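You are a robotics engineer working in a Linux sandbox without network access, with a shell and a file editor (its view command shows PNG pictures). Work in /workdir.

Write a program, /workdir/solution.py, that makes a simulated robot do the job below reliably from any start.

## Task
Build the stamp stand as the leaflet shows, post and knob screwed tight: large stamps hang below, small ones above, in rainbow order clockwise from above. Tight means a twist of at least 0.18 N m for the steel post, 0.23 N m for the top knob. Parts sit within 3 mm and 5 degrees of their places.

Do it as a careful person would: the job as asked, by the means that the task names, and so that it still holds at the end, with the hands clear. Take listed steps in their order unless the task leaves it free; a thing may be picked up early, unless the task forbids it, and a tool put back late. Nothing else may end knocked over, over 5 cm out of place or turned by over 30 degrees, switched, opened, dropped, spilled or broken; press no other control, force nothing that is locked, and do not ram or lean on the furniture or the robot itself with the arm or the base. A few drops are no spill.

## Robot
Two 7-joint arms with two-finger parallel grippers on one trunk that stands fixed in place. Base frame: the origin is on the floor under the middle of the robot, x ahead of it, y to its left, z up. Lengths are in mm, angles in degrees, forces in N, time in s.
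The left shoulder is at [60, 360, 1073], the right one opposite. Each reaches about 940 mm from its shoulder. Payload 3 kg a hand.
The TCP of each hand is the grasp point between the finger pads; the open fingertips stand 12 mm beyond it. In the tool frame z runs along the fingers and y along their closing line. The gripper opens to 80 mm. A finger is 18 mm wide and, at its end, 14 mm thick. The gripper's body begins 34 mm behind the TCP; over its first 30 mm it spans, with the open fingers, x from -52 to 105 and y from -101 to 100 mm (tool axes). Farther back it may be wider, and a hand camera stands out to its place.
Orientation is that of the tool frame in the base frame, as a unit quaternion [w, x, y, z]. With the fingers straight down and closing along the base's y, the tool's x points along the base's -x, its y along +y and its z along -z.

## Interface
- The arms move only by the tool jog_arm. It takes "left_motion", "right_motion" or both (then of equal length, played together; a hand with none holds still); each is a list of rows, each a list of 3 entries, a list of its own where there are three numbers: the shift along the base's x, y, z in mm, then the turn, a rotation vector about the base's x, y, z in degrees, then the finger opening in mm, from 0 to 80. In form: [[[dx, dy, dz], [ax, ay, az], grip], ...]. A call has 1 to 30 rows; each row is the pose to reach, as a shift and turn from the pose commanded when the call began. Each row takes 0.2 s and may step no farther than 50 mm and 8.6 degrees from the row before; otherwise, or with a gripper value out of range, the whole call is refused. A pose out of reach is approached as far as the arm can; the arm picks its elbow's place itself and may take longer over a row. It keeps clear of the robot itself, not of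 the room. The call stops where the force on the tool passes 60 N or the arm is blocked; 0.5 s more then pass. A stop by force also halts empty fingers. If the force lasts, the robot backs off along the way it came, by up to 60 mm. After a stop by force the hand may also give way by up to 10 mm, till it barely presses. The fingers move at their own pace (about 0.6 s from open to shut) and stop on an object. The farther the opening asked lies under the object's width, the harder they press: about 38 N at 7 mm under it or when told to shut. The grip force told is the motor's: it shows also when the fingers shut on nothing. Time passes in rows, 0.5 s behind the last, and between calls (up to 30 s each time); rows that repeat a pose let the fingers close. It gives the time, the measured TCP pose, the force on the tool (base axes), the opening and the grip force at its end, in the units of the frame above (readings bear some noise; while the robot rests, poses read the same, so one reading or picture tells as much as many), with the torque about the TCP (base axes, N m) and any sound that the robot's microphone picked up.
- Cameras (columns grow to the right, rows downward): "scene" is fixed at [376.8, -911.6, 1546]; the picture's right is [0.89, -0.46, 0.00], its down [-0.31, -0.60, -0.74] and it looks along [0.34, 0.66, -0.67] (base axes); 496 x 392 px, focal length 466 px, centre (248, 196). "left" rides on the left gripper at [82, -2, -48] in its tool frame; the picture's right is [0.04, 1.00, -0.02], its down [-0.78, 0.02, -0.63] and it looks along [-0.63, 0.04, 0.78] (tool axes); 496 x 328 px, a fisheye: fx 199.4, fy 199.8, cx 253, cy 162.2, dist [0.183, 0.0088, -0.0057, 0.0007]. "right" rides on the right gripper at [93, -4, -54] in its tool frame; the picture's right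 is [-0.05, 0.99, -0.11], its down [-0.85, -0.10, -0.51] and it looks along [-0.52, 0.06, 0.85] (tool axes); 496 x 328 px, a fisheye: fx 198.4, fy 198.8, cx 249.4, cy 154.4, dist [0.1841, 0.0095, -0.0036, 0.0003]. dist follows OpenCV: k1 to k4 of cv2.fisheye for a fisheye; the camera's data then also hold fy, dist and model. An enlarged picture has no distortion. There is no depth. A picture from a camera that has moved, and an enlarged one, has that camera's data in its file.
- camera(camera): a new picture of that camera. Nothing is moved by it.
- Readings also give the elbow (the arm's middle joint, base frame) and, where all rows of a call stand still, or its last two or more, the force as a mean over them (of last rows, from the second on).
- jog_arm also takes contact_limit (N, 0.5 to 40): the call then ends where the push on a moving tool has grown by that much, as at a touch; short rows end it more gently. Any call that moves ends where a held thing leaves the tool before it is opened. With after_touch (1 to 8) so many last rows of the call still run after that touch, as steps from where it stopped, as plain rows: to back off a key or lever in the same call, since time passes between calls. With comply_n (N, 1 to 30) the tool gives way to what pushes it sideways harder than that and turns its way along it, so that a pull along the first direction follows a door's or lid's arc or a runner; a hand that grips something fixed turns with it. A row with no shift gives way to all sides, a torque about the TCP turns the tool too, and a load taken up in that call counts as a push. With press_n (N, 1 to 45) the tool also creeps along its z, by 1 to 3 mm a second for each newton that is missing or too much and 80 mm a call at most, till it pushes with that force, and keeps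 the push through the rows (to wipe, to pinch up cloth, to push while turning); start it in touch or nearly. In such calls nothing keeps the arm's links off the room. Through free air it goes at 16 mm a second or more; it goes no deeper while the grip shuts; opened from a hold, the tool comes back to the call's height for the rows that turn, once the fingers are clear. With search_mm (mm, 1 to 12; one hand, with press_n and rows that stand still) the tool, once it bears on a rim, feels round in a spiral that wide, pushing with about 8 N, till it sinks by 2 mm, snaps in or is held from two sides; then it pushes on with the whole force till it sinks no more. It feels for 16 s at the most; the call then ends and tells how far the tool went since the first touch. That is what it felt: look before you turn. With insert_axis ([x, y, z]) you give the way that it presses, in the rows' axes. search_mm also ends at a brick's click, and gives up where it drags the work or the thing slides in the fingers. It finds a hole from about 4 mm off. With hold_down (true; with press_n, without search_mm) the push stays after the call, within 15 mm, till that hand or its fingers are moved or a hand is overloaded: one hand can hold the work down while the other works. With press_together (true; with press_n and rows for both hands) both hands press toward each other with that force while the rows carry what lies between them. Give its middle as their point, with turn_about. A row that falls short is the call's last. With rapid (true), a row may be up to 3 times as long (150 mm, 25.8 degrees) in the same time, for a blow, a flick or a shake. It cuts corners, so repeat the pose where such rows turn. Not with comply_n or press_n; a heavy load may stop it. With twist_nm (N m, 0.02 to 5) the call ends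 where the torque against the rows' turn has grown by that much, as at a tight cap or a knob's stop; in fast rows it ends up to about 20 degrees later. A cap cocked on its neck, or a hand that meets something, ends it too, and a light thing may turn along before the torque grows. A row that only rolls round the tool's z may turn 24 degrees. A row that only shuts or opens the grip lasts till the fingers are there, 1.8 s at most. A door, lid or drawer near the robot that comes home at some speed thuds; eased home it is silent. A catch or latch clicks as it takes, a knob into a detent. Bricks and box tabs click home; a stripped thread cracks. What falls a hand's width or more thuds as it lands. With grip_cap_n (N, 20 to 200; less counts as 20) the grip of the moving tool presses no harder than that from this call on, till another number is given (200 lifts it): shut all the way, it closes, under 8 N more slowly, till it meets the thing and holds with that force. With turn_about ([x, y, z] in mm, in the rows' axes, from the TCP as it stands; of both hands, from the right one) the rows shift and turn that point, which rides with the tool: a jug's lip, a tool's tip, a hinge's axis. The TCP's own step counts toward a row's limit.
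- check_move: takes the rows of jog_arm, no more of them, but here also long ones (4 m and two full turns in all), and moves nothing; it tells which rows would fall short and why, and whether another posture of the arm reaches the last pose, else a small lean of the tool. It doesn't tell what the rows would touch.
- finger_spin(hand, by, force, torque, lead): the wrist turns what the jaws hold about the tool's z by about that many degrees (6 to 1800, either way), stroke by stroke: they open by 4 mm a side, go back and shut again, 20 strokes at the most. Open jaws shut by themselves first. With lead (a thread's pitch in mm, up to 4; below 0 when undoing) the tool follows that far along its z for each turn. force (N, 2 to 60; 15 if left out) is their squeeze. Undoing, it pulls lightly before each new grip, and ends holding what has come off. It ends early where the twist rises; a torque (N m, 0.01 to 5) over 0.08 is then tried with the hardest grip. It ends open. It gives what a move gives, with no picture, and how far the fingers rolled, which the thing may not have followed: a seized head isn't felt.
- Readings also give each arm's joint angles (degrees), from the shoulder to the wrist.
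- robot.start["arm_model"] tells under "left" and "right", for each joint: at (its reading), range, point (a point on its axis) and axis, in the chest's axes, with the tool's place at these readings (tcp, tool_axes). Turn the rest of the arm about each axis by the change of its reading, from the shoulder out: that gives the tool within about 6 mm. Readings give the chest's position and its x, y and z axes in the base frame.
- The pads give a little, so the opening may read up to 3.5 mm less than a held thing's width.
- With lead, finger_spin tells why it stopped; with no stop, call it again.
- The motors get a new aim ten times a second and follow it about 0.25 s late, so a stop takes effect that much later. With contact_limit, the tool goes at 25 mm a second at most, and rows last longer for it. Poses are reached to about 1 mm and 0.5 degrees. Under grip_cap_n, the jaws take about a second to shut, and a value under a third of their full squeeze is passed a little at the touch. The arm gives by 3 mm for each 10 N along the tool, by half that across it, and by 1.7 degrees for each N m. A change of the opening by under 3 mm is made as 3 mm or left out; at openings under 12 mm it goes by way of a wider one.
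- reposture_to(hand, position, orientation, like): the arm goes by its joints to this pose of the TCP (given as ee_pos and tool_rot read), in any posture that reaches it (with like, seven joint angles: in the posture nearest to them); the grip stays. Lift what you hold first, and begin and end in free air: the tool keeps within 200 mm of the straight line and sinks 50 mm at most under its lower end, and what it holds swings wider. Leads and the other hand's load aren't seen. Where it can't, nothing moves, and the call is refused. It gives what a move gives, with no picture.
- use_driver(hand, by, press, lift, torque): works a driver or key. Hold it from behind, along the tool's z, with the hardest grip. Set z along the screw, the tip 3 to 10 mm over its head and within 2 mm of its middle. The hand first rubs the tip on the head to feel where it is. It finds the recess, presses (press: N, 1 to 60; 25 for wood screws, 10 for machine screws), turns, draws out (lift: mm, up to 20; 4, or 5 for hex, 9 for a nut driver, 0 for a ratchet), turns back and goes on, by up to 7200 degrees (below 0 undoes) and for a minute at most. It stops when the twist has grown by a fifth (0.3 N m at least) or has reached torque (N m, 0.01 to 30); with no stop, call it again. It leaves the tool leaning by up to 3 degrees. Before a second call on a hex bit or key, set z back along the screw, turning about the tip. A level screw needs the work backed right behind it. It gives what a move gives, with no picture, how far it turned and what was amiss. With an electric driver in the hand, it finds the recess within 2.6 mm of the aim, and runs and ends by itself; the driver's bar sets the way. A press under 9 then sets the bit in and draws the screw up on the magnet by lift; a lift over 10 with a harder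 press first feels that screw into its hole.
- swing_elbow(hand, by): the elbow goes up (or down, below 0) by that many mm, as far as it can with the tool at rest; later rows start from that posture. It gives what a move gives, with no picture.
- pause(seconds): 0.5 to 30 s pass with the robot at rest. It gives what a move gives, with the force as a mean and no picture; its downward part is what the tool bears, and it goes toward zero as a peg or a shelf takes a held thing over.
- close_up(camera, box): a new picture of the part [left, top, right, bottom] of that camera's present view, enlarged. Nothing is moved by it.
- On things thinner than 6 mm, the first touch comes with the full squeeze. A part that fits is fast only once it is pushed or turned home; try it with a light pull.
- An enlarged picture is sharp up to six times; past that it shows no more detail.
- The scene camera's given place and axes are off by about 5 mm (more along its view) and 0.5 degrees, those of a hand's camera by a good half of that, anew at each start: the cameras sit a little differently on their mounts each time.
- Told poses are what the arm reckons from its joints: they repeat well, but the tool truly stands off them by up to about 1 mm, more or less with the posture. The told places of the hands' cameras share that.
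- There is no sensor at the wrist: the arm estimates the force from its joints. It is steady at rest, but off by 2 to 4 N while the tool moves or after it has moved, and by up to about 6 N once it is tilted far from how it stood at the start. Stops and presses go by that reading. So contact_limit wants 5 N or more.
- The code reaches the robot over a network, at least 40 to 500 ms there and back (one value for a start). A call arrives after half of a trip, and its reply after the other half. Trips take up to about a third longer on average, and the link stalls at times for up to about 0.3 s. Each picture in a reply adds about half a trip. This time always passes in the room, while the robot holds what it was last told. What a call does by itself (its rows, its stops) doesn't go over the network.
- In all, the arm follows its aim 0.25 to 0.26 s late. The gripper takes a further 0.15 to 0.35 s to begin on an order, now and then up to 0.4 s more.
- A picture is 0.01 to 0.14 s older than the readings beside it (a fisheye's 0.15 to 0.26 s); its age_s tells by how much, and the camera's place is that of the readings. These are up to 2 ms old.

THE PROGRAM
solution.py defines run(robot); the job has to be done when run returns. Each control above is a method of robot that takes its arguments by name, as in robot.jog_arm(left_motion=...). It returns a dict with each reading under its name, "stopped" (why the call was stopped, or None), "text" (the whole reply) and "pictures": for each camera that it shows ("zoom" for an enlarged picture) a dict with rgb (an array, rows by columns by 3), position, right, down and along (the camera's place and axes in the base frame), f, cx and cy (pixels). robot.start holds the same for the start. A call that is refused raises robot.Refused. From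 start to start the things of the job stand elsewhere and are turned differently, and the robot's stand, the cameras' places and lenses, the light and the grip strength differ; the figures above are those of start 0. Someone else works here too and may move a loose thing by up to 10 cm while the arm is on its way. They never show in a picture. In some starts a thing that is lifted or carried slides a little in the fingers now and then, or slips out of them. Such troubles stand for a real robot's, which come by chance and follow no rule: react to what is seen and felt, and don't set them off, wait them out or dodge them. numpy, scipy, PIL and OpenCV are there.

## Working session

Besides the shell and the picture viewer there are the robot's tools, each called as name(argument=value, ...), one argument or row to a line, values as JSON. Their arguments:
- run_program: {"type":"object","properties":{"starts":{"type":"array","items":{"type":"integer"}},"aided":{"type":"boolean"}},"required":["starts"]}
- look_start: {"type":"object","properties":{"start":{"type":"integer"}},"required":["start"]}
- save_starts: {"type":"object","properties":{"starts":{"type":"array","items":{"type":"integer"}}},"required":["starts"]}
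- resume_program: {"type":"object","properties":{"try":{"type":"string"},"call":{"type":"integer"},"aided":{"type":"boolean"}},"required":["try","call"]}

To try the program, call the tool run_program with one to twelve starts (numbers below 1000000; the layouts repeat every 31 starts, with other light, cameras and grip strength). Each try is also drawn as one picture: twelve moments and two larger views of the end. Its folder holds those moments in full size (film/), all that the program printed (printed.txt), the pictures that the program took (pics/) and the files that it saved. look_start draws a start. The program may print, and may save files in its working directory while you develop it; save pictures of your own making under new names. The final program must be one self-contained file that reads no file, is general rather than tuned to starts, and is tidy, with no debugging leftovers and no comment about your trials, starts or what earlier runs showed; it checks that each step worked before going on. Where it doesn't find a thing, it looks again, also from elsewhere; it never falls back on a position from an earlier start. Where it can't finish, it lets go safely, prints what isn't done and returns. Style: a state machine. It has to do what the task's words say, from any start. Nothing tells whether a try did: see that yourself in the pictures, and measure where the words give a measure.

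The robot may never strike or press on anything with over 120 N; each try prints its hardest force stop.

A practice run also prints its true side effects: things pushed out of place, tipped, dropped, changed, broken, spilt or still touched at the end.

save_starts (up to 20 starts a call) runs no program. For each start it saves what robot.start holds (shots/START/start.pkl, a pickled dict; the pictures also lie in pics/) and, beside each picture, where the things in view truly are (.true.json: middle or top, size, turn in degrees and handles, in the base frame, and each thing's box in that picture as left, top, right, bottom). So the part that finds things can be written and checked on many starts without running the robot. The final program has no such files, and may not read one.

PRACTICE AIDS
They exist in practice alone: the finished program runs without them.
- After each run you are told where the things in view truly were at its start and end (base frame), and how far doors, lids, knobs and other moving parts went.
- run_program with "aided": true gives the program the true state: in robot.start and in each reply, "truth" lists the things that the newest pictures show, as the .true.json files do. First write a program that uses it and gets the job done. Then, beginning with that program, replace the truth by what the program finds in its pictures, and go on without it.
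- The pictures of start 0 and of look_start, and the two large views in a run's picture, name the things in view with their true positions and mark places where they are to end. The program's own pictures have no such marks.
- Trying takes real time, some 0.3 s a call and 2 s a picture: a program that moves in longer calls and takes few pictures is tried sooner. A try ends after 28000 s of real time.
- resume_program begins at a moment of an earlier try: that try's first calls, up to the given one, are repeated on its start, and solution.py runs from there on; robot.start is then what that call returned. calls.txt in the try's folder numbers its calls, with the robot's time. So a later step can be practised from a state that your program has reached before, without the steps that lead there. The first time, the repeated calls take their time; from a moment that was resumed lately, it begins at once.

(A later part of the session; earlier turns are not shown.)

View /tmp/m.png

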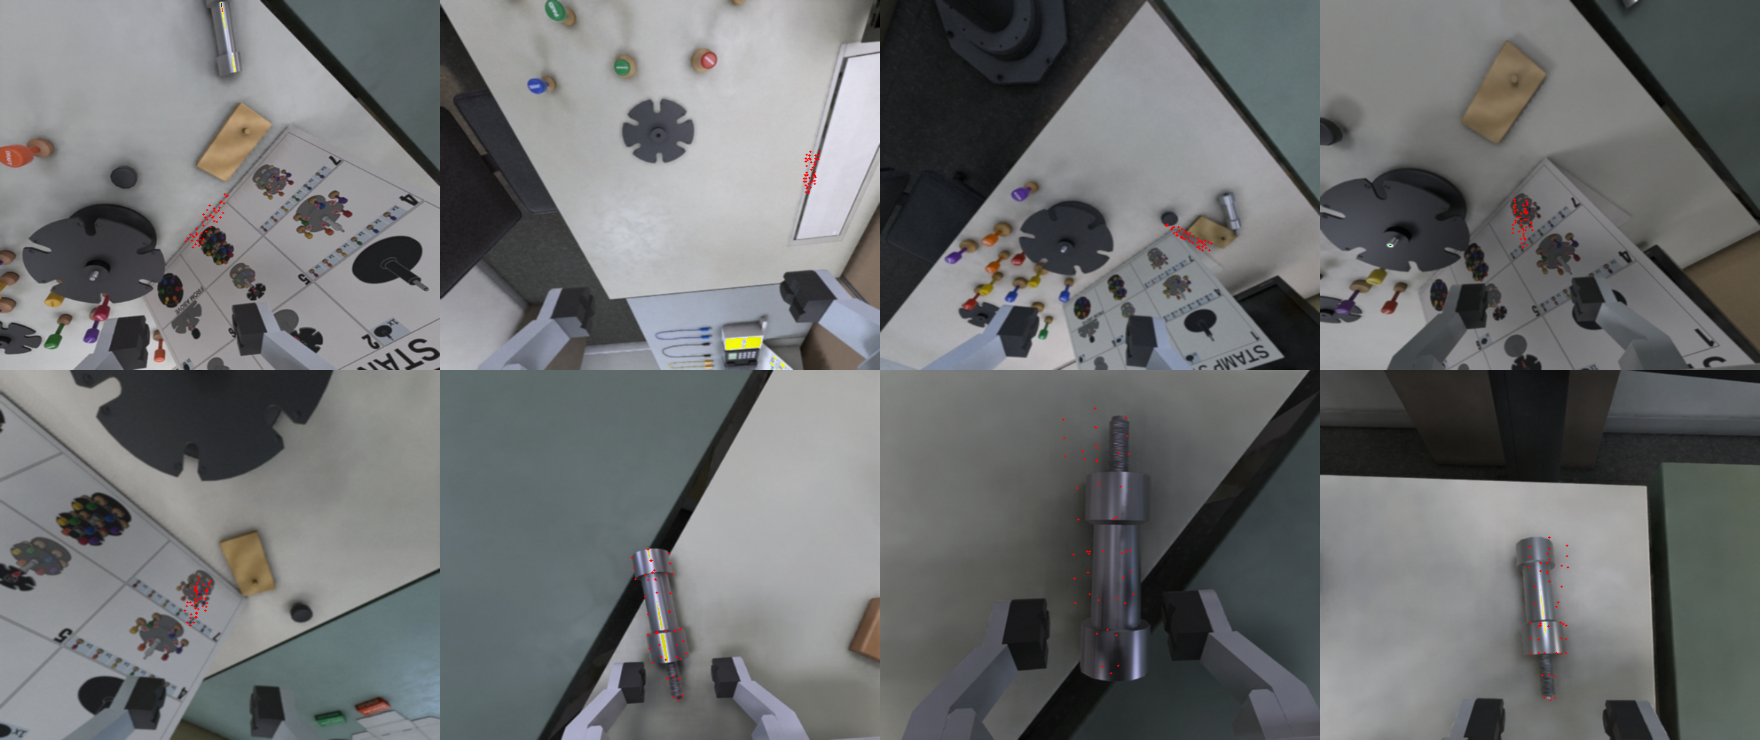

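```bash
cd /workdir/dev && sed -n 1,12p b_vision.py; sed -n 21,300p b_vision.py
```

```text
# ---------------------------------------------------------------- pictures

RING = heading(np.arange(0.0, 360.0, 7.5))
WHITE = 160.0


def box_corners(low, high):
    return np.array(list(itertools.product(*zip(low, high))), float)


def camera_pose(picture):
    axes = np.column_stack([picture["right"], picture["down"], picture["along"]])
    return pose(picture["position"], Rotation.from_matrix(axes).as_matrix())


def sample(image, pixels, nearest=False):
    """The image's values at pixel positions, which may have any shape."""
    flat = (pixels.reshape(-1, 2) - 0.5).astype(np.float32)
    grid = np.pad(flat, ((0, 512 - len(flat) % 512), (0, 0))).reshape(-1, 512, 2)
    values = cv2.remap(image, grid, None, cv2.INTER_NEAREST if nearest else cv2.INTER_LINEAR,
                       borderMode=cv2.BORDER_REPLICATE)
    return values.reshape((-1,) + image.shape[2:])[:len(flat)].reshape(pixels.shape[:-1] + image.shape[2:])


def white_of(picture):
    """The colour that a camera gives to the light surfaces in a picture."""
    pixels = cv2.blur(np.float32(picture["rgb"]), (5, 5))[::4, ::4].reshape(-1, 3)
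    low, high = np.percentile(pixels.min(1), [85, 97])
    return np.median(pixels[(pixels.min(1) >= low) & (pixels.min(1) <= high)], 0)


class View:
    """An enlarged picture from a hand camera. `mount` is the camera's pose in the tool frame."""

    def __init__(self, picture, tool, mount, gap, white):
        self.tool, self.mount, self.gap, self.leaflet = tool, mount, gap, None
        self.focal, self.middle = picture["f"], np.array([picture["cx"], picture["cy"]])
        self.rgb = cv2.GaussianBlur(np.float32(picture["rgb"]), (0, 0), 0.6) * np.float32(WHITE / white)
        self.size = np.array(self.rgb.shape[1::-1])
        hue, saturation, value = cv2.split(cv2.cvtColor(cv2.GaussianBlur(self.rgb, (0, 0), 0.7), cv2.COLOR_RGB2HSV))
        self.hue = wrap(hue - 130.0) + 130.0
        self.saturation = saturation * np.clip(value / 25 - 0.8, 0, 1)
        width = int(np.clip(self.focal / 9, 15, 90)) | 1
        ground = cv2.morphologyEx(cv2.medianBlur(value, 5), cv2.MORPH_CLOSE, np.ones((width, width)))
        grey = self.saturation < 0.3
        self.stuff = {
            "black": np.float32(grey & (value < 92)),
            "wood": np.float32((abs(self.hue - 34) < 18) & (self.saturation > 0.24) & (self.saturation < 0.66)),
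            "steel": np.float32(grey * np.clip(5 * abs(1 - value / (ground + 1)) - 0.4, 0, 1) * np.clip(value / 40 - 1, 0.2, 1)),
        }
        self.free = self.unhidden_pixels()

    @property
    def T(self):
        return self.tool @ self.mount

    @property
    def eye(self):
        return self.T[:3, 3]

    def project(self, points, T=None):
        local = apply(inverse(self.T if T is None else T), points)
        return self.middle + self.focal * local[..., :2] / np.maximum(local[..., 2:], 1.0)

    def rays(self, pixels):
        flat = (pixels - self.middle) / self.focal
        return np.concatenate([flat, np.ones_like(flat[..., :1])], -1) @ self.T[:3, :3].T

    def pixels_per_mm(self, point):
        return self.focal / np.maximum(apply(inverse(self.T), point)[..., 2], 1.0)

    def pins_down(self, point):
        """Whether the view is near or steep enough to tell how far away a thing on the desk is."""
        sight = self.eye - point
        return norm(sight) < max(200.0, 700.0 * unit(sight)[2])

    def shows(self, pixels, border=3):
        inside = ((pixels > border) & (pixels < self.size - border)).all(-1)
        return inside & (sample(self.free, pixels, nearest=True) > 0)

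    def sees(self, points, border=3):
        """Whether the points are in the picture and hidden by neither the hand nor the leaflet."""
        seen = self.shows(self.project(points), border)
        if self.leaflet is not None:
            board = inverse(self.leaflet @ pose(rotation=turn(Y * LEAFLET_LEAN)))
            eye, points = apply(board, self.eye), apply(board, points)
            crossing = eye + (points - eye) * -eye[0] / np.maximum(points[..., :1] - eye[0], 1e-6)
            seen &= (points[..., 0] < 0) | (abs(crossing[..., 1]) > LEAFLET_WIDTH / 2 + 3) | (crossing[..., 2] > LEAFLET_LENGTH + 3)
        return seen

    def tint(self, pixels, hues):
        """How vividly the pixels show a colour from this range of hues."""
        hue = sample(self.hue, pixels, nearest=True)
        return sample(self.saturation, pixels) * ((hue > hues[0]) & (hue < hues[1]))

    def likeness(self, pixels, material, hues):
        """How much the pixels look like the material, from 0 to about 1."""
        return 1.5 * self.tint(pixels, hues) if material == "paint" else sample(self.stuff[material], pixels)

    def fill(self, mask, points, value):
        hull = cv2.convexHull(np.clip(self.project(points), -5000, 5000).astype(np.int32))
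        cv2.fillConvexPoly(mask, hull, value)

    def unhidden_pixels(self):
        """The pixels that aren't taken up by the hand itself."""
        mask = np.ones(self.rgb.shape[:2], np.uint8)
        for low, high in (*finger_boxes(self.gap), ((-22, -100, -50), (22, 100, -34))):
            self.fill(mask, apply(self.tool, box_corners(np.subtract(low, 1.2), np.add(high, 1.2))), 0)
        return mask


# ---------------------------------------------------------------- outlines

def ray_entry(eye, rays, radius, low, high):
    """How far along each ray a cylinder round the z axis begins; infinite for a miss."""
    a = np.maximum((rays[:, :2] ** 2).sum(1), 1e-12)
    b = rays[:, :2] @ eye[:2]
    square = b * b - a * (eye[:2] @ eye[:2] - radius ** 2)
    root = np.sqrt(np.maximum(square, 0))
    ends = (np.array([[low], [high]]) - eye[2]) / np.where(abs(rays[:, 2]) < 1e-9, 1e-9, rays[:, 2])
    entry, leave = np.maximum((-b - root) / a, ends.min(0)), np.minimum((-b + root) / a, ends.max(0))
    return np.where((square > 0) & (entry < leave) & (leave > 0), entry, np.inf)


def piece_outline(part, index, view):
    """Points in space along the outline of one piece, and its outward normals in the picture."""
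    profile = SHAPES[part.kind][index][1]
    if "disc" in part.kind and index == 0:
        points, normals = disc_outline(profile[0][0])
        eye = apply(inverse(part.T), view.eye) / part.scale
        averted = ((eye - points) * normals).sum(1) < 0
        points = apply(part.T, (points + np.outer(averted == (eye[2] > 0), Z * PLATE)) * part.scale)
        pixels = view.project(points)
        along = view.project(points + np.cross(normals, Z) @ part.T[:3, :3].T) - pixels
        outward = view.project(points + normals @ part.T[:3, :3].T) - pixels
    else:
        cloud = apply(part.T, np.concatenate([RING * r + Z * h for r, h in profile]) * part.scale)
        flat = view.project(cloud)
        hull = cv2.convexHull(flat.astype(np.float32), returnPoints=False)[:, 0]
        hull = np.append(hull, hull[0])
        sides = np.diff(flat[hull], axis=0)
        run = np.append(0, np.cumsum(norm(sides)))
        count = int(np.clip(run[-1] / 4, 12, 20 + 1.5 * max(r for r, _ in profile) + profile[-1][1] - profile[0][1]))
        marks = (np.arange(count) + 0.5) * run[-1] / count
        points = np.column_stack([np.interp(marks, run, cloud[hull, k]) for k in range(3)])
        along = sides[np.clip(np.searchsorted(run, marks) - 1, 0, len(sides) - 1)]
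        outward = view.project(points) - flat.mean(0)
    normals = unit(along[:, ::-1] * [1, -1])
    return points, normals * np.sign((normals * outward).sum(1))[:, None]


class Outline:
    """The visible outline of a part in one view, as points that ride with the part."""

    def __init__(self, part, view, others=()):
        self.part, self.view = part, view
        pieces = [piece_outline(part, index, view) for index in range(len(SHAPES[part.kind]))]
        points, normals = (np.concatenate(columns) for columns in zip(*pieces))
        owner = np.repeat(np.arange(len(pieces)), [len(p) for p, _ in pieces])
        material = np.array([m for m, _ in SHAPES[part.kind]])[owner]
        pixels = view.project(points)
        depth = view.focal / view.pixels_per_mm(points)
        rays, eye = view.rays(pixels + normals), view.eye

        def unhidden(other):
            local_eye, local_rays, free = apply(inverse(other.T), eye), rays @ other.T[:3, :3], True
            for index, (stuff, *size) in enumerate(other.cylinders()):
                entry = ray_entry(local_eye, local_rays, *size)
                alike = (material == stuff) & (stuff != "paint" or other.colour == part.colour)
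                hidden = (entry < depth) | (np.isfinite(entry) & alike)
                free = free & (~hidden | ((owner == index) & (other is part)))
            return free

        own = unhidden(part)
        keep = own & view.sees(points) & (depth > 20)
        for other in others:
            if str(other) != str(part) and keep.any() and overlap_in_view(part, other, eye):
                keep &= unhidden(other)
        self.share = keep.sum() / max(own.sum(), 1)
        self.local = apply(inverse(part.T), points[keep]) / part.scale
        self.normals, self.material, self.owner = normals[keep], material[keep], owner[keep]
        self.edges, self.found = pixels[keep], np.zeros(keep.sum(), bool)

    def points(self):
        return apply(self.part.T, self.local * self.part.scale)

    def strength(self, pixels):
        """How much each pixel (last axes: outline point, xy) looks like the edge expected there."""
        view, normals = self.view, self.normals
        sideways = normals[:, ::-1] * [1, -1]
        inner, outer = (sum(sample(view.rgb, pixels + side * normals + k * sideways) for k in (-1.2, 0, 1.2)) / 3
                        for side in (-0.9, 0.9))
        step = norm(outer - inner)
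        black, paint = self.material == "black", self.material == "paint"
        step[..., black] = ((outer - inner).sum(-1) / np.sqrt(3) * (inner.mean(-1) < 115))[..., black]
        if paint.any():
            within, beyond = (view.tint(pixels + side * normals, self.part.hues) for side in (-2.5, 2.5))
            step[..., paint] *= ((within > 0.27) & (within > beyond + 0.12))[..., paint]
        return np.maximum(step, 0)

    def find_edges(self, reach):
        """Looks for the picture's edge within `reach` mm of each outline point."""
        if not len(self.local):
            return
        reach = np.clip(reach * self.view.pixels_per_mm(self.part.centre), 2.0, 30.0)
        offsets = np.arange(-np.ceil(reach) - 0.5, np.ceil(reach) + 0.6, 0.5)
        pixels = self.view.project(self.points())
        strength = self.strength(pixels + offsets[:, None, None] * self.normals)
        before, here, after = strength[:-2], strength[1:-1], strength[2:]
        peaks = (here >= before) & (here > after) & (here > 7)
        rating = peaks * np.sqrt(here) * np.exp(-0.5 * (offsets[1:-1, None] / reach) ** 2)
        best = rating.argmax(0), np.arange(len(pixels))
        bend = np.minimum(before[best] - 2 * here[best] + after[best], -1e-6)
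        offset = offsets[1:-1][best[0]] + np.clip(0.25 * (before[best] - after[best]) / bend, -0.25, 0.25)
        self.edges, self.found = pixels + offset[:, None] * self.normals, peaks[best]

    def misses(self, points=None, camera=None):
        """The distances, in pixels, from the outline to the edges that were found."""
        pixels = self.view.project(self.points() if points is None else points, camera)
        return ((pixels - self.edges) * self.normals).sum(1)[self.found]

    def hits(self):
        """For each outline point, whether the picture has its edge right there."""
        hits = self.found.copy()
        hits[self.found] = abs(self.misses()) < max(1.0, 0.6 * self.view.pixels_per_mm(self.part.centre))
        return hits

    def in_the_dark(self):
        """For each outline point, whether it is black or rubber against a dark ground, where no edge need show."""
        beyond = sample(self.view.rgb, self.view.project(self.points()) + 3 * self.normals)
        return ((self.material == "black") | (self.material == "wood") & (self.local[:, 2] < 2)) & (beyond.mean(-1) < 75)


def borne_out(outlines):
    """The share of the outlines that the pictures confirm."""
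    hits, dark = (np.concatenate(column) for column in zip(*((o.hits(), o.in_the_dark()) for o in outlines)))
    return float(hits.sum() / (len(hits) - 0.7 * (dark & ~hits).sum()))


def overlap_in_view(a, b, eye):
    spread = sum(np.degrees(np.arcsin(min(1.0, np.hypot(p.radius, p.height / 2) / norm(p.centre - eye)))) for p in (a, b))
    return angle_between(a.centre - eye, b.centre - eye) < spread


def robust_step(misses, spreads, tolerance, so_far):
    """The change of parameters that best removes the misses; `spreads` weigh against large changes."""
    base = misses(np.zeros(len(spreads)))
    slopes = np.column_stack([(misses(0.01 * e) - base) / 0.01 for e in np.eye(len(spreads))])
    prior, change = np.diag(1 / np.square(spreads)), np.zeros(len(spreads))
    for width in (3 * tolerance, 2 * tolerance, tolerance, tolerance, tolerance):
        weighted = slopes.T / (1 + ((base + slopes @ change) / width) ** 2) ** 2
        change = -np.linalg.solve(weighted @ slopes + prior, weighted @ base + prior @ so_far)
    return change


def slide(direction):
    return np.r_[direction, 0, 0, 0, 0]


def pivot(axis):
    return np.r_[0, 0, 0, axis, 0]


GROW = np.r_[0, 0, 0, 0, 0, 0, 0.01]
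ON_DESK = (slide(X), slide(Y))


def fit(parts, views, freedoms=ON_DESK, others=(), reach=4.0):
    """Moves the parts, as one body and in the given ways, onto their edges in the views.

    Returns the share of the visible outline that the pictures bear out, or 0 if little is visible.
    """
    freedoms, total = np.array(freedoms), np.zeros(len(freedoms))
    for span in [r for r in (reach, reach * 0.7, reach * 0.45, reach * 0.25) if r > 1.2] + [1.2, 0.8]:
        outlines = [Outline(part, view, (*parts, *others)) for part in parts for view in views]
        outlines = [o for o in outlines if len(o.local) > 5]
        if sum(o.share for o in outlines) < 0.2:
            parts[0].score = 0.0
            return 0.0
        for outline in outlines:
            outline.find_edges(span)
        if not len(freedoms):
            break
        centre, base = parts[0].centre, parts[0].origin

        def moved(points, change):
            step = change @ freedoms
            return (base + (points - base) * (1 + step[6]) - centre) @ turn(step[3:6]).T + centre + step[:3]

        tolerance = max(0.6, 0.3 * span * np.mean([o.view.pixels_per_mm(centre) for o in outlines]))
```

```bash
cd /workdir/dev && ls && wc -l *.py && cat mk && ls /workdir /workdir/tries 2>/dev/null | tail -40
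```

```text
a_shapes.py
again.py
b_vision.py
base.py
bf.py
bh.py
bl.py
br.py
bs.py
c_find.py
d_arm.py
dr.py
e1.py
e2.py
e3.py
e4.py
e5.py
e_scene.py
ed.py
f_plan.py
fa.py
fa2.py
fk.py
fks
g_job.py
lg
mk
mv.py
rp.py
sv.py
t1.py
t10.py
t11.py
t2.py
t3.py
t4.py
t5.py
t6.py
t7.py
t8.py
t9.py
tops.py
tr
ty.py
vt.py
wb.py
why.py
x1.py
x2.py
x3.py
x4.py
x5.py
x6.py
yaws.py
z_dev.py
   247 a_shapes.py
     8 again.py
   335 b_vision.py
    79 base.py
    19 bf.py
    18 bh.py
    24 bl.py
    20 br.py
    29 bs.py
   295 c_find.py
   209 d_arm.py
    14 dr.py
    25 e1.py
    39 e2.py
    28 e3.py
    45 e4.py
    38 e5.py
   266 e_scene.py
     4 ed.py
   316 f_plan.py
    17 fa.py
    20 fa2.py
    96 fk.py
   672 g_job.py
    13 mv.py
    16 rp.py
    13 sv.py
    19 t1.py
    42 t10.py
    14 t11.py
    25 t2.py
    51 t3.py
    31 t4.py
    28 t5.py
    30 t6.py
    22 t7.py
     6 t8.py
    37 t9.py
     5 tops.py
    15 ty.py
    60 vt.py
    13 wb.py
    18 why.py
    11 x1.py
    16 x2.py
    16 x3.py
    20 x4.py
    15 x5.py
    13 x6.py
    10 yaws.py
   107 z_dev.py
  3529 total
#!/bin/bash
# mk [final] | mk [VAR=value ...] [resume=statefile]
cd /workdir/dev
cat a_shapes.py b_vision.py c_find.py d_arm.py e_scene.py f_plan.py g_job.py > ../solution.py
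[ "$1" = final ] && exit
cat z_dev.py >> ../solution.py
for a in "$@"; do case $a in resume=*) echo "RESUME='$(base64 -w0 ../runs/${a#resume=})'";; *.py) cat $a;; *) echo "$a";; esac >> ../solution.py; done
python3 -m py_compile ../solution.py; rm -rf ../__pycache__
/workdir:
dev
dev_bak_015
dev_bak_023
dev_bak_025
mont.py
pics
runs
shots
solution.py
start0
tr.py
```

```bash
cd /workdir/dev && cat a_shapes.py b_vision.py
```

```text
"""Builds the stamp stand: large disc, post, large stamps, small disc, knob, small stamps.

The parts are found by fitting their outlines to pictures from the hand cameras. Every move is
checked against a model of the arm and of the things on the desk. A state machine goes through
the leaflet's steps and checks each one before it begins the next.

Lengths are in mm, angles in degrees, forces in N. Poses are 4 x 4 matrices in the base frame.
"""
import collections
import contextlib
import copy
import functools
import itertools

import cv2
import numpy as np
from scipy import ndimage, optimize
from scipy.spatial import cKDTree
from scipy.spatial.distance import cdist
from scipy.spatial.transform import Rotation

HANDS = ("left", "right")
RAINBOW = ("red", "orange", "yellow", "green", "blue", "purple")
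WARM, GREENISH, COLD = (-50.0, 90.0), (90.0, 185.0), (185.0, 310.0)
HUE_FAMILY = dict(zip(RAINBOW, (WARM, WARM, WARM, GREENISH, COLD, COLD)))
USUAL_HUE = dict(zip(RAINBOW, (-5.0, 24.0, 50.0, 137.0, 226.0, 264.0)))
X, Y, Z = np.eye(3)


# ---------------------------------------------------------------- geometry

def norm(v):
    return np.sqrt(np.einsum("...i,...i", v, v))


def unit(v):
    return v / np.maximum(norm(v), 1e-9)[..., None]


def wrap(angle, period=360.0):
    return (angle + period / 2) % period - period / 2


def bearing(v):
    return np.degrees(np.arctan2(v[..., 1], v[..., 0]))


def heading(angle):
    a = np.radians(angle)
    return np.stack([np.cos(a), np.sin(a), 0 * a], -1)


def angle_between(a, b):
    return np.degrees(np.arccos(np.clip((unit(a) * unit(b)).sum(-1), -1, 1)))


def turn(vector):
    return Rotation.from_rotvec(vector, degrees=True).as_matrix()


def turn_vector(matrix):
    return Rotation.from_matrix(matrix).as_rotvec(degrees=True)


def swing(a, b):
    """The smallest turn, as a rotation vector, that takes direction a to direction b."""
    return unit(np.cross(a, b) + 1e-9 * X) * angle_between(a, b)


def pose(position=(0, 0, 0), rotation=None):
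    T = np.eye(4)
    T[:3, 3] = position
    if rotation is not None:
        T[:3, :3] = rotation
    return T


def inverse(T):
    return np.linalg.inv(T)


def apply(T, points):
    return points @ T[:3, :3].T + T[:3, 3]


def shifted(T, shift):
    return pose(T[:3, 3] + shift, T[:3, :3])


def turned(T, vector, about=None):
    """The pose T turned by a rotation vector about a point (its own origin if none is given)."""
    R = turn(vector)
    about = T[:3, 3] if about is None else about
    return pose(about + R @ (T[:3, 3] - about), R @ T[:3, :3])


def sheet_points(corner, across, up, step):
    a, b = np.meshgrid(*(np.linspace(0, 1, int(norm(side) / step) + 2) for side in (across, up)))
    return corner + np.outer(a, across) + np.outer(b, up)


# ---------------------------------------------------------------- the parts
# The kit's proportions at scale 1; the scale itself is measured. A part is a stack of convex
# pieces round its z axis, each with a material and a profile of (radius, height) points.

PLATE, HUB_TOP = 4.0, 16.0
SHOULDER, STUD_TOP = 81.3, 110.0
HEAD_UNDER, HEAD_TOP, HEAD_RADIUS = 50.0, 72.0, 11.15
KNOB_UNDER, KNOB_TOP, KNOB_RADIUS = 14.8, 28.9, 15.7
SEAT_DEPTH, SLOT_HALF, MOUTH_DEPTH, MOUTH_HALF = 21.6, 5.9, 6.0, 10.1
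THREAD_PITCH = 1.25
BLOCK_HEIGHT, BLOCK_TOP = 12.0, sheet_points(-28 * X - 30 * Y, 106 * X, 60 * Y, 9.0)
LEAFLET_WIDTH, LEAFLET_LENGTH, LEAFLET_LEAN = 410.0, 297.0, 30.0


def cylinder(radius, low, high):
    return [(radius, low), (radius, high)]


def stamp_pieces(r):
    return [("wood", [(r - 0.8, 0.0), (r, 3.0), (r, 14.2), (r - 1.5, 16.0), (5.0, 20.0)]),
            ("paint", cylinder(4.28, 20.0, HEAD_UNDER)),
            ("paint", [(9.7, HEAD_UNDER), (HEAD_RADIUS, 50.9), (HEAD_RADIUS, 70.3), (9.8, HEAD_TOP)])]


def disc_pieces(r):
    return [("black", cylinder(r, 0.0, PLATE)), ("black", cylinder(15.0, PLATE, HUB_TOP))]


STUD = ("steel", [(3.95, SHOULDER), (3.95, 107.0), (2.3, STUD_TOP)])
SHAPES = {
    "foot": [("black", [(67.2, 0.0), (68.0, 1.0), (68.0, 7.9), (66.0, 10.6), (14.0, 16.0)]),
             ("black", cylinder(10.9, 16.0, SHOULDER)),
             STUD],
    "post": [("steel", cylinder(12.3, 0.0, 17.6)),
             ("steel", cylinder(8.9, 17.6, 61.5)),
             ("steel", cylinder(12.3, 61.5, SHOULDER)),
             STUD],
    "knob": [("light", cylinder(10.0, 0.0, KNOB_UNDER)),
             ("black", [(KNOB_RADIUS, KNOB_UNDER), (KNOB_RADIUS, 27.0), (14.8, KNOB_TOP)])],
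    "large disc": disc_pieces(84.0),
    "small disc": disc_pieces(70.0),
    "large stamp": stamp_pieces(18.0),
    "small stamp": stamp_pieces(12.0),
}
SCREWED, PLATES = ("post", "knob"), ("foot", "large disc", "small disc")
KEY_PIECE = {"foot": 0, "post": 2, "knob": 1, "large disc": 0, "small disc": 0, "large stamp": 2, "small stamp": 2}
GRIP_PIECE = {**KEY_PIECE, "foot": 1, "large disc": 1, "small disc": 1}


def disc_outline(radius):
    """Points on the rim and in the six slots of a disc, with the outward normal at each."""
    seat = radius - SEAT_DEPTH
    lip = np.array([np.sqrt(radius ** 2 - MOUTH_HALF ** 2), MOUTH_HALF, 0])
    throat = np.array([radius - MOUTH_DEPTH, SLOT_HALF, 0])
    half = [(seat * X + SLOT_HALF * heading(a), -heading(a)) for a in (165.0, 135.0, 105.0)]
    half += [(x * X + SLOT_HALF * Y, -Y) for x in np.linspace(seat + 2, throat[0] - 1.5, 4)]
    half += [((lip + throat) / 2, unit(np.cross(lip - throat, Z)))]
    half += [(radius * heading(a), heading(a)) for a in np.linspace(bearing(lip) + 2, 28.5, 7)]
    half = np.array(half)
    slot = np.concatenate([half, half * [1, -1, 1]])
    whole = np.concatenate([slot @ turn(Z * 60 * k).T for k in range(6)])
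    return whole[:, 0], whole[:, 1]


class Part:
    """One part of the kit, with the pose that it is believed to have.

    `score` tells how well its last fit went. `only_seen_from` is where the camera was, as long as
    the part has been seen from one side only; `missed_from` is where it was when it last missed it.
    """

    def __init__(self, kind, T, scale, colour=None):
        self.kind, self.T, self.scale, self.colour = kind, T, scale, colour
        self.hues, self.hue = HUE_FAMILY.get(colour), USUAL_HUE.get(colour)
        self.score, self.only_seen_from, self.missed_from = 0.0, None, None

    def __str__(self):
        return self.kind.replace(" ", f" {self.colour} ") if self.colour else self.kind

    def at(self, T):
        twin = copy.copy(self)
        twin.T = T
        return twin

    @property
    def origin(self):
        return self.T[:3, 3]

    @property
    def axis(self):
        return self.T[:3, 2]

    @property
    def yaw(self):
        return bearing(self.T[:3, 0])

    @property
    def radius(self):
        return self.scale * max(r for _, profile in SHAPES[self.kind] for r, _ in profile)

    @property
    def height(self):
        return self.scale * SHAPES[self.kind][-1][1][-1][1]

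    @property
    def centre(self):
        return self.origin + self.axis * self.height / 2

    def point(self, height):
        """The point on the axis at a height given in the kit's proportions."""
        return self.origin + self.axis * height * self.scale

    def cylinders(self):
        """The pieces as plain cylinders: material, radius, lower end, upper end."""
        pieces = []
        for material, profile in SHAPES[self.kind]:
            radius = max(r for r, _ in profile)
            heights = [h for r, h in profile if r > 0.5 * radius]
            pieces.append((material, radius * self.scale, heights[0] * self.scale, heights[-1] * self.scale))
        return pieces

    @property
    def grip_width(self):
        return 2 * self.cylinders()[GRIP_PIECE[self.kind]][1]

    @property
    def upright(self):
        return self.axis[2] > 0.9

    @property
    def lowest(self):
        """The height of the part's lowest point."""
        up = self.axis[2]
        return self.origin[2] + min(min(low * up, high * up) - radius * np.sqrt(max(0.0, 1 - up * up))
                                    for _, radius, low, high in self.cylinders())

    def shows_two_sides(self, eye, other_eye):
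        """Whether the two places see the part from different sides."""
        return angle_between(eye - self.centre, other_eye - self.centre) > 12

    def distance(self, points):
        """The distance of each point from the part, below zero inside it."""
        local = apply(inverse(self.T), points)
        gaps = np.array([(norm(local[..., :2]) - radius, abs(local[..., 2] - (low + high) / 2) - (high - low) / 2)
                         for _, radius, low, high in self.cylinders()])
        return (np.linalg.norm(np.maximum(gaps, 0), axis=1) + np.minimum(gaps.max(1), 0)).min(0)


# ---------------------------------------------------------------- pictures

RING = heading(np.arange(0.0, 360.0, 7.5))
WHITE = 160.0


def box_corners(low, high):
    return np.array(list(itertools.product(*zip(low, high))), float)


def finger_boxes(gap):
    """The fingers as boxes in the tool frame."""
    for side in (-1, 1):
        for half_width, inner, outer, back, front in ((9, 0, 14.5, -8, 12), (10, 8, 21, -17, -8), (10.5, 12, 27, -34, -17)):
            ys = sorted((side * (gap / 2 + inner), side * (gap / 2 + outer)))
            yield (-half_width, ys[0], back), (half_width, ys[1], front)


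def camera_pose(picture):
    axes = np.column_stack([picture["right"], picture["down"], picture["along"]])
    return pose(picture["position"], Rotation.from_matrix(axes).as_matrix())


def sample(image, pixels, nearest=False):
    """The image's values at pixel positions, which may have any shape."""
    flat = (pixels.reshape(-1, 2) - 0.5).astype(np.float32)
    grid = np.pad(flat, ((0, 512 - len(flat) % 512), (0, 0))).reshape(-1, 512, 2)
    values = cv2.remap(image, grid, None, cv2.INTER_NEAREST if nearest else cv2.INTER_LINEAR,
                       borderMode=cv2.BORDER_REPLICATE)
    return values.reshape((-1,) + image.shape[2:])[:len(flat)].reshape(pixels.shape[:-1] + image.shape[2:])


def white_of(picture):
    """The colour that a camera gives to the light surfaces in a picture."""
    pixels = cv2.blur(np.float32(picture["rgb"]), (5, 5))[::4, ::4].reshape(-1, 3)
    low, high = np.percentile(pixels.min(1), [85, 97])
    return np.median(pixels[(pixels.min(1) >= low) & (pixels.min(1) <= high)], 0)


class View:
    """An enlarged picture from a hand camera. `mount` is the camera's pose in the tool frame."""

    def __init__(self, picture, tool, mount, gap, white):
        self.tool, self.mount, self.gap, self.leaflet = tool, mount, gap, None
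        self.focal, self.middle = picture["f"], np.array([picture["cx"], picture["cy"]])
        self.rgb = cv2.GaussianBlur(np.float32(picture["rgb"]), (0, 0), 0.6) * np.float32(WHITE / white)
        self.size = np.array(self.rgb.shape[1::-1])
        hue, saturation, value = cv2.split(cv2.cvtColor(cv2.GaussianBlur(self.rgb, (0, 0), 0.7), cv2.COLOR_RGB2HSV))
        self.hue = wrap(hue - 130.0) + 130.0
        self.saturation = saturation * np.clip(value / 25 - 0.8, 0, 1)
        width = int(np.clip(self.focal / 9, 15, 90)) | 1
        ground = cv2.morphologyEx(cv2.medianBlur(value, 5), cv2.MORPH_CLOSE, np.ones((width, width)))
        grey = self.saturation < 0.3
        self.stuff = {
            "black": np.float32(grey & (value < 92)),
            "wood": np.float32((abs(self.hue - 34) < 18) & (self.saturation > 0.24) & (self.saturation < 0.66)),
            "steel": np.float32(grey * np.clip(5 * abs(1 - value / (ground + 1)) - 0.4, 0, 1) * np.clip(value / 40 - 1, 0.2, 1)),
        }
        self.free = self.unhidden_pixels()

    @property
    def T(self):
        return self.tool @ self.mount

    @property
    def eye(self):
        return self.T[:3, 3]

    def project(self, points, T=None):
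        local = apply(inverse(self.T if T is None else T), points)
        return self.middle + self.focal * local[..., :2] / np.maximum(local[..., 2:], 1.0)

    def rays(self, pixels):
        flat = (pixels - self.middle) / self.focal
        return np.concatenate([flat, np.ones_like(flat[..., :1])], -1) @ self.T[:3, :3].T

    def pixels_per_mm(self, point):
        return self.focal / np.maximum(apply(inverse(self.T), point)[..., 2], 1.0)

    def pins_down(self, point):
        """Whether the view is near or steep enough to tell how far away a thing on the desk is."""
        sight = self.eye - point
        return norm(sight) < max(200.0, 700.0 * unit(sight)[2])

    def shows(self, pixels, border=3):
        inside = ((pixels > border) & (pixels < self.size - border)).all(-1)
        return inside & (sample(self.free, pixels, nearest=True) > 0)

    def sees(self, points, border=3):
        """Whether the points are in the picture and hidden by neither the hand nor the leaflet."""
        seen = self.shows(self.project(points), border)
        if self.leaflet is not None:
            board = inverse(self.leaflet @ pose(rotation=turn(Y * LEAFLET_LEAN)))
            eye, points = apply(board, self.eye), apply(board, points)
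            crossing = eye + (points - eye) * -eye[0] / np.maximum(points[..., :1] - eye[0], 1e-6)
            seen &= (points[..., 0] < 0) | (abs(crossing[..., 1]) > LEAFLET_WIDTH / 2 + 3) | (crossing[..., 2] > LEAFLET_LENGTH + 3)
        return seen

    def tint(self, pixels, hues):
        """How vividly the pixels show a colour from this range of hues."""
        hue = sample(self.hue, pixels, nearest=True)
        return sample(self.saturation, pixels) * ((hue > hues[0]) & (hue < hues[1]))

    def likeness(self, pixels, material, hues):
        """How much the pixels look like the material, from 0 to about 1."""
        return 1.5 * self.tint(pixels, hues) if material == "paint" else sample(self.stuff[material], pixels)

    def fill(self, mask, points, value):
        hull = cv2.convexHull(np.clip(self.project(points), -5000, 5000).astype(np.int32))
        cv2.fillConvexPoly(mask, hull, value)

    def unhidden_pixels(self):
        """The pixels that aren't taken up by the hand itself."""
        mask = np.ones(self.rgb.shape[:2], np.uint8)
        for low, high in (*finger_boxes(self.gap), ((-22, -100, -50), (22, 100, -34))):
            self.fill(mask, apply(self.tool, box_corners(np.subtract(low, 1.2), np.add(high, 1.2))), 0)
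        return mask


# ---------------------------------------------------------------- outlines

def ray_entry(eye, rays, radius, low, high):
    """How far along each ray a cylinder round the z axis begins; infinite for a miss."""
    a = np.maximum((rays[:, :2] ** 2).sum(1), 1e-12)
    b = rays[:, :2] @ eye[:2]
    square = b * b - a * (eye[:2] @ eye[:2] - radius ** 2)
    root = np.sqrt(np.maximum(square, 0))
    ends = (np.array([[low], [high]]) - eye[2]) / np.where(abs(rays[:, 2]) < 1e-9, 1e-9, rays[:, 2])
    entry, leave = np.maximum((-b - root) / a, ends.min(0)), np.minimum((-b + root) / a, ends.max(0))
    return np.where((square > 0) & (entry < leave) & (leave > 0), entry, np.inf)


def piece_outline(part, index, view):
    """Points in space along the outline of one piece, and its outward normals in the picture."""
    profile = SHAPES[part.kind][index][1]
    if "disc" in part.kind and index == 0:
        points, normals = disc_outline(profile[0][0])
        eye = apply(inverse(part.T), view.eye) / part.scale
        averted = ((eye - points) * normals).sum(1) < 0
        points = apply(part.T, (points + np.outer(averted == (eye[2] > 0), Z * PLATE)) * part.scale)
        pixels = view.project(points)
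        along = view.project(points + np.cross(normals, Z) @ part.T[:3, :3].T) - pixels
        outward = view.project(points + normals @ part.T[:3, :3].T) - pixels
    else:
        cloud = apply(part.T, np.concatenate([RING * r + Z * h for r, h in profile]) * part.scale)
        flat = view.project(cloud)
        hull = cv2.convexHull(flat.astype(np.float32), returnPoints=False)[:, 0]
        hull = np.append(hull, hull[0])
        sides = np.diff(flat[hull], axis=0)
        run = np.append(0, np.cumsum(norm(sides)))
        count = int(np.clip(run[-1] / 4, 12, 20 + 1.5 * max(r for r, _ in profile) + profile[-1][1] - profile[0][1]))
        marks = (np.arange(count) + 0.5) * run[-1] / count
        points = np.column_stack([np.interp(marks, run, cloud[hull, k]) for k in range(3)])
        along = sides[np.clip(np.searchsorted(run, marks) - 1, 0, len(sides) - 1)]
        outward = view.project(points) - flat.mean(0)
    normals = unit(along[:, ::-1] * [1, -1])
    return points, normals * np.sign((normals * outward).sum(1))[:, None]


class Outline:
    """The visible outline of a part in one view, as points that ride with the part."""

    def __init__(self, part, view, others=()):
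        self.part, self.view = part, view
        pieces = [piece_outline(part, index, view) for index in range(len(SHAPES[part.kind]))]
        points, normals = (np.concatenate(columns) for columns in zip(*pieces))
        owner = np.repeat(np.arange(len(pieces)), [len(p) for p, _ in pieces])
        material = np.array([m for m, _ in SHAPES[part.kind]])[owner]
        pixels = view.project(points)
        depth = view.focal / view.pixels_per_mm(points)
        rays, eye = view.rays(pixels + normals), view.eye

        def unhidden(other):
            local_eye, local_rays, free = apply(inverse(other.T), eye), rays @ other.T[:3, :3], True
            for index, (stuff, *size) in enumerate(other.cylinders()):
                entry = ray_entry(local_eye, local_rays, *size)
                alike = (material == stuff) & (stuff != "paint" or other.colour == part.colour)
                hidden = (entry < depth) | (np.isfinite(entry) & alike)
                free = free & (~hidden | ((owner == index) & (other is part)))
            return free

        own = unhidden(part)
        keep = own & view.sees(points) & (depth > 20)
        for other in others:
            if str(other) != str(part) and keep.any() and overlap_in_view(part, other, eye):
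                keep &= unhidden(other)
        self.share = keep.sum() / max(own.sum(), 1)
        self.local = apply(inverse(part.T), points[keep]) / part.scale
        self.normals, self.material, self.owner = normals[keep], material[keep], owner[keep]
        self.edges, self.found = pixels[keep], np.zeros(keep.sum(), bool)

    def points(self):
        return apply(self.part.T, self.local * self.part.scale)

    def strength(self, pixels):
        """How much each pixel (last axes: outline point, xy) looks like the edge expected there."""
        view, normals = self.view, self.normals
        sideways = normals[:, ::-1] * [1, -1]
        inner, outer = (sum(sample(view.rgb, pixels + side * normals + k * sideways) for k in (-1.2, 0, 1.2)) / 3
                        for side in (-0.9, 0.9))
        step = norm(outer - inner)
        black, paint = self.material == "black", self.material == "paint"
        step[..., black] = ((outer - inner).sum(-1) / np.sqrt(3) * (inner.mean(-1) < 115))[..., black]
        if paint.any():
            within, beyond = (view.tint(pixels + side * normals, self.part.hues) for side in (-2.5, 2.5))
            step[..., paint] *= ((within > 0.27) & (within > beyond + 0.12))[..., paint]
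        return np.maximum(step, 0)

    def find_edges(self, reach):
        """Looks for the picture's edge within `reach` mm of each outline point."""
        if not len(self.local):
            return
        reach = np.clip(reach * self.view.pixels_per_mm(self.part.centre), 2.0, 30.0)
        offsets = np.arange(-np.ceil(reach) - 0.5, np.ceil(reach) + 0.6, 0.5)
        pixels = self.view.project(self.points())
        strength = self.strength(pixels + offsets[:, None, None] * self.normals)
        before, here, after = strength[:-2], strength[1:-1], strength[2:]
        peaks = (here >= before) & (here > after) & (here > 7)
        rating = peaks * np.sqrt(here) * np.exp(-0.5 * (offsets[1:-1, None] / reach) ** 2)
        best = rating.argmax(0), np.arange(len(pixels))
        bend = np.minimum(before[best] - 2 * here[best] + after[best], -1e-6)
        offset = offsets[1:-1][best[0]] + np.clip(0.25 * (before[best] - after[best]) / bend, -0.25, 0.25)
        self.edges, self.found = pixels + offset[:, None] * self.normals, peaks[best]

    def misses(self, points=None, camera=None):
        """The distances, in pixels, from the outline to the edges that were found."""
        pixels = self.view.project(self.points() if points is None else points, camera)
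        return ((pixels - self.edges) * self.normals).sum(1)[self.found]

    def hits(self):
        """For each outline point, whether the picture has its edge right there."""
        hits = self.found.copy()
        hits[self.found] = abs(self.misses()) < max(1.0, 0.6 * self.view.pixels_per_mm(self.part.centre))
        return hits

    def in_the_dark(self):
        """For each outline point, whether it is black or rubber against a dark ground, where no edge need show."""
        beyond = sample(self.view.rgb, self.view.project(self.points()) + 3 * self.normals)
        return ((self.material == "black") | (self.material == "wood") & (self.local[:, 2] < 2)) & (beyond.mean(-1) < 75)


def borne_out(outlines):
    """The share of the outlines that the pictures confirm."""
    hits, dark = (np.concatenate(column) for column in zip(*((o.hits(), o.in_the_dark()) for o in outlines)))
    return float(hits.sum() / (len(hits) - 0.7 * (dark & ~hits).sum()))


def overlap_in_view(a, b, eye):
    spread = sum(np.degrees(np.arcsin(min(1.0, np.hypot(p.radius, p.height / 2) / norm(p.centre - eye)))) for p in (a, b))
    return angle_between(a.centre - eye, b.centre - eye) < spread


def robust_step(misses, spreads, tolerance, so_far):
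    """The change of parameters that best removes the misses; `spreads` weigh against large changes."""
    base = misses(np.zeros(len(spreads)))
    slopes = np.column_stack([(misses(0.01 * e) - base) / 0.01 for e in np.eye(len(spreads))])
    prior, change = np.diag(1 / np.square(spreads)), np.zeros(len(spreads))
    for width in (3 * tolerance, 2 * tolerance, tolerance, tolerance, tolerance):
        weighted = slopes.T / (1 + ((base + slopes @ change) / width) ** 2) ** 2
        change = -np.linalg.solve(weighted @ slopes + prior, weighted @ base + prior @ so_far)
    return change


def slide(direction):
    return np.r_[direction, 0, 0, 0, 0]


def pivot(axis):
    return np.r_[0, 0, 0, axis, 0]


GROW = np.r_[0, 0, 0, 0, 0, 0, 0.01]
ON_DESK = (slide(X), slide(Y))


def fit(parts, views, freedoms=ON_DESK, others=(), reach=4.0):
    """Moves the parts, as one body and in the given ways, onto their edges in the views.

    Returns the share of the visible outline that the pictures bear out, or 0 if little is visible.
    """
    freedoms, total = np.array(freedoms), np.zeros(len(freedoms))
    for span in [r for r in (reach, reach * 0.7, reach * 0.45, reach * 0.25) if r > 1.2] + [1.2, 0.8]:
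        outlines = [Outline(part, view, (*parts, *others)) for part in parts for view in views]
        outlines = [o for o in outlines if len(o.local) > 5]
        if sum(o.share for o in outlines) < 0.2:
            parts[0].score = 0.0
            return 0.0
        for outline in outlines:
            outline.find_edges(span)
        if not len(freedoms):
            break
        centre, base = parts[0].centre, parts[0].origin

        def moved(points, change):
            step = change @ freedoms
            return (base + (points - base) * (1 + step[6]) - centre) @ turn(step[3:6]).T + centre + step[:3]

        tolerance = max(0.6, 0.3 * span * np.mean([o.view.pixels_per_mm(centre) for o in outlines]))
        change = robust_step(lambda c: np.concatenate([o.misses(moved(o.points(), c)) for o in outlines]),
                             np.full(len(freedoms), 5.0), tolerance, total)
        total += change
        step = change @ freedoms
        for part in parts:
            part.T = pose(moved(part.origin, change), turn(step[3:6]) @ part.T[:3, :3])
            part.scale *= 1 + step[6]
    parts[0].score = borne_out(outlines)
    return parts[0].score


def fit_mount(part, views, others):
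    """Fits a camera's place on its hand, together with the part that all the views show."""
    freedoms = np.array([slide(X), slide(Y), slide(Z), pivot(Z) * ("disc" in part.kind), GROW])
    spreads, total = np.r_[[10.0] * 5, [3.0] * 3, [0.3] * 3], np.zeros(11)
    for span in (9.0, 7.0, 5.0, 3.0, 2.0, 1.2, 0.8, 0.8):
        outlines = [Outline(part, view, others) for view in views]
        for outline in outlines:
            outline.find_edges(span)

        def changed(change):
            step = change[:5] @ freedoms
            return (turned(shifted(part.T, step[:3]), step[3:6]), part.scale * (1 + step[6]),
                    turned(shifted(views[0].mount, change[5:8]), change[8:]))

        def misses(change):
            T, scale, mount = changed(change)
            return np.concatenate([o.misses(apply(T, o.local * scale), o.view.tool @ mount) for o in outlines])

        change = robust_step(misses, spreads, max(0.8, 0.6 * span), total)
        total += change
        part.T, part.scale, mount = changed(change)
        for view in views:
            view.mount = mount
    return borne_out(outlines)
```

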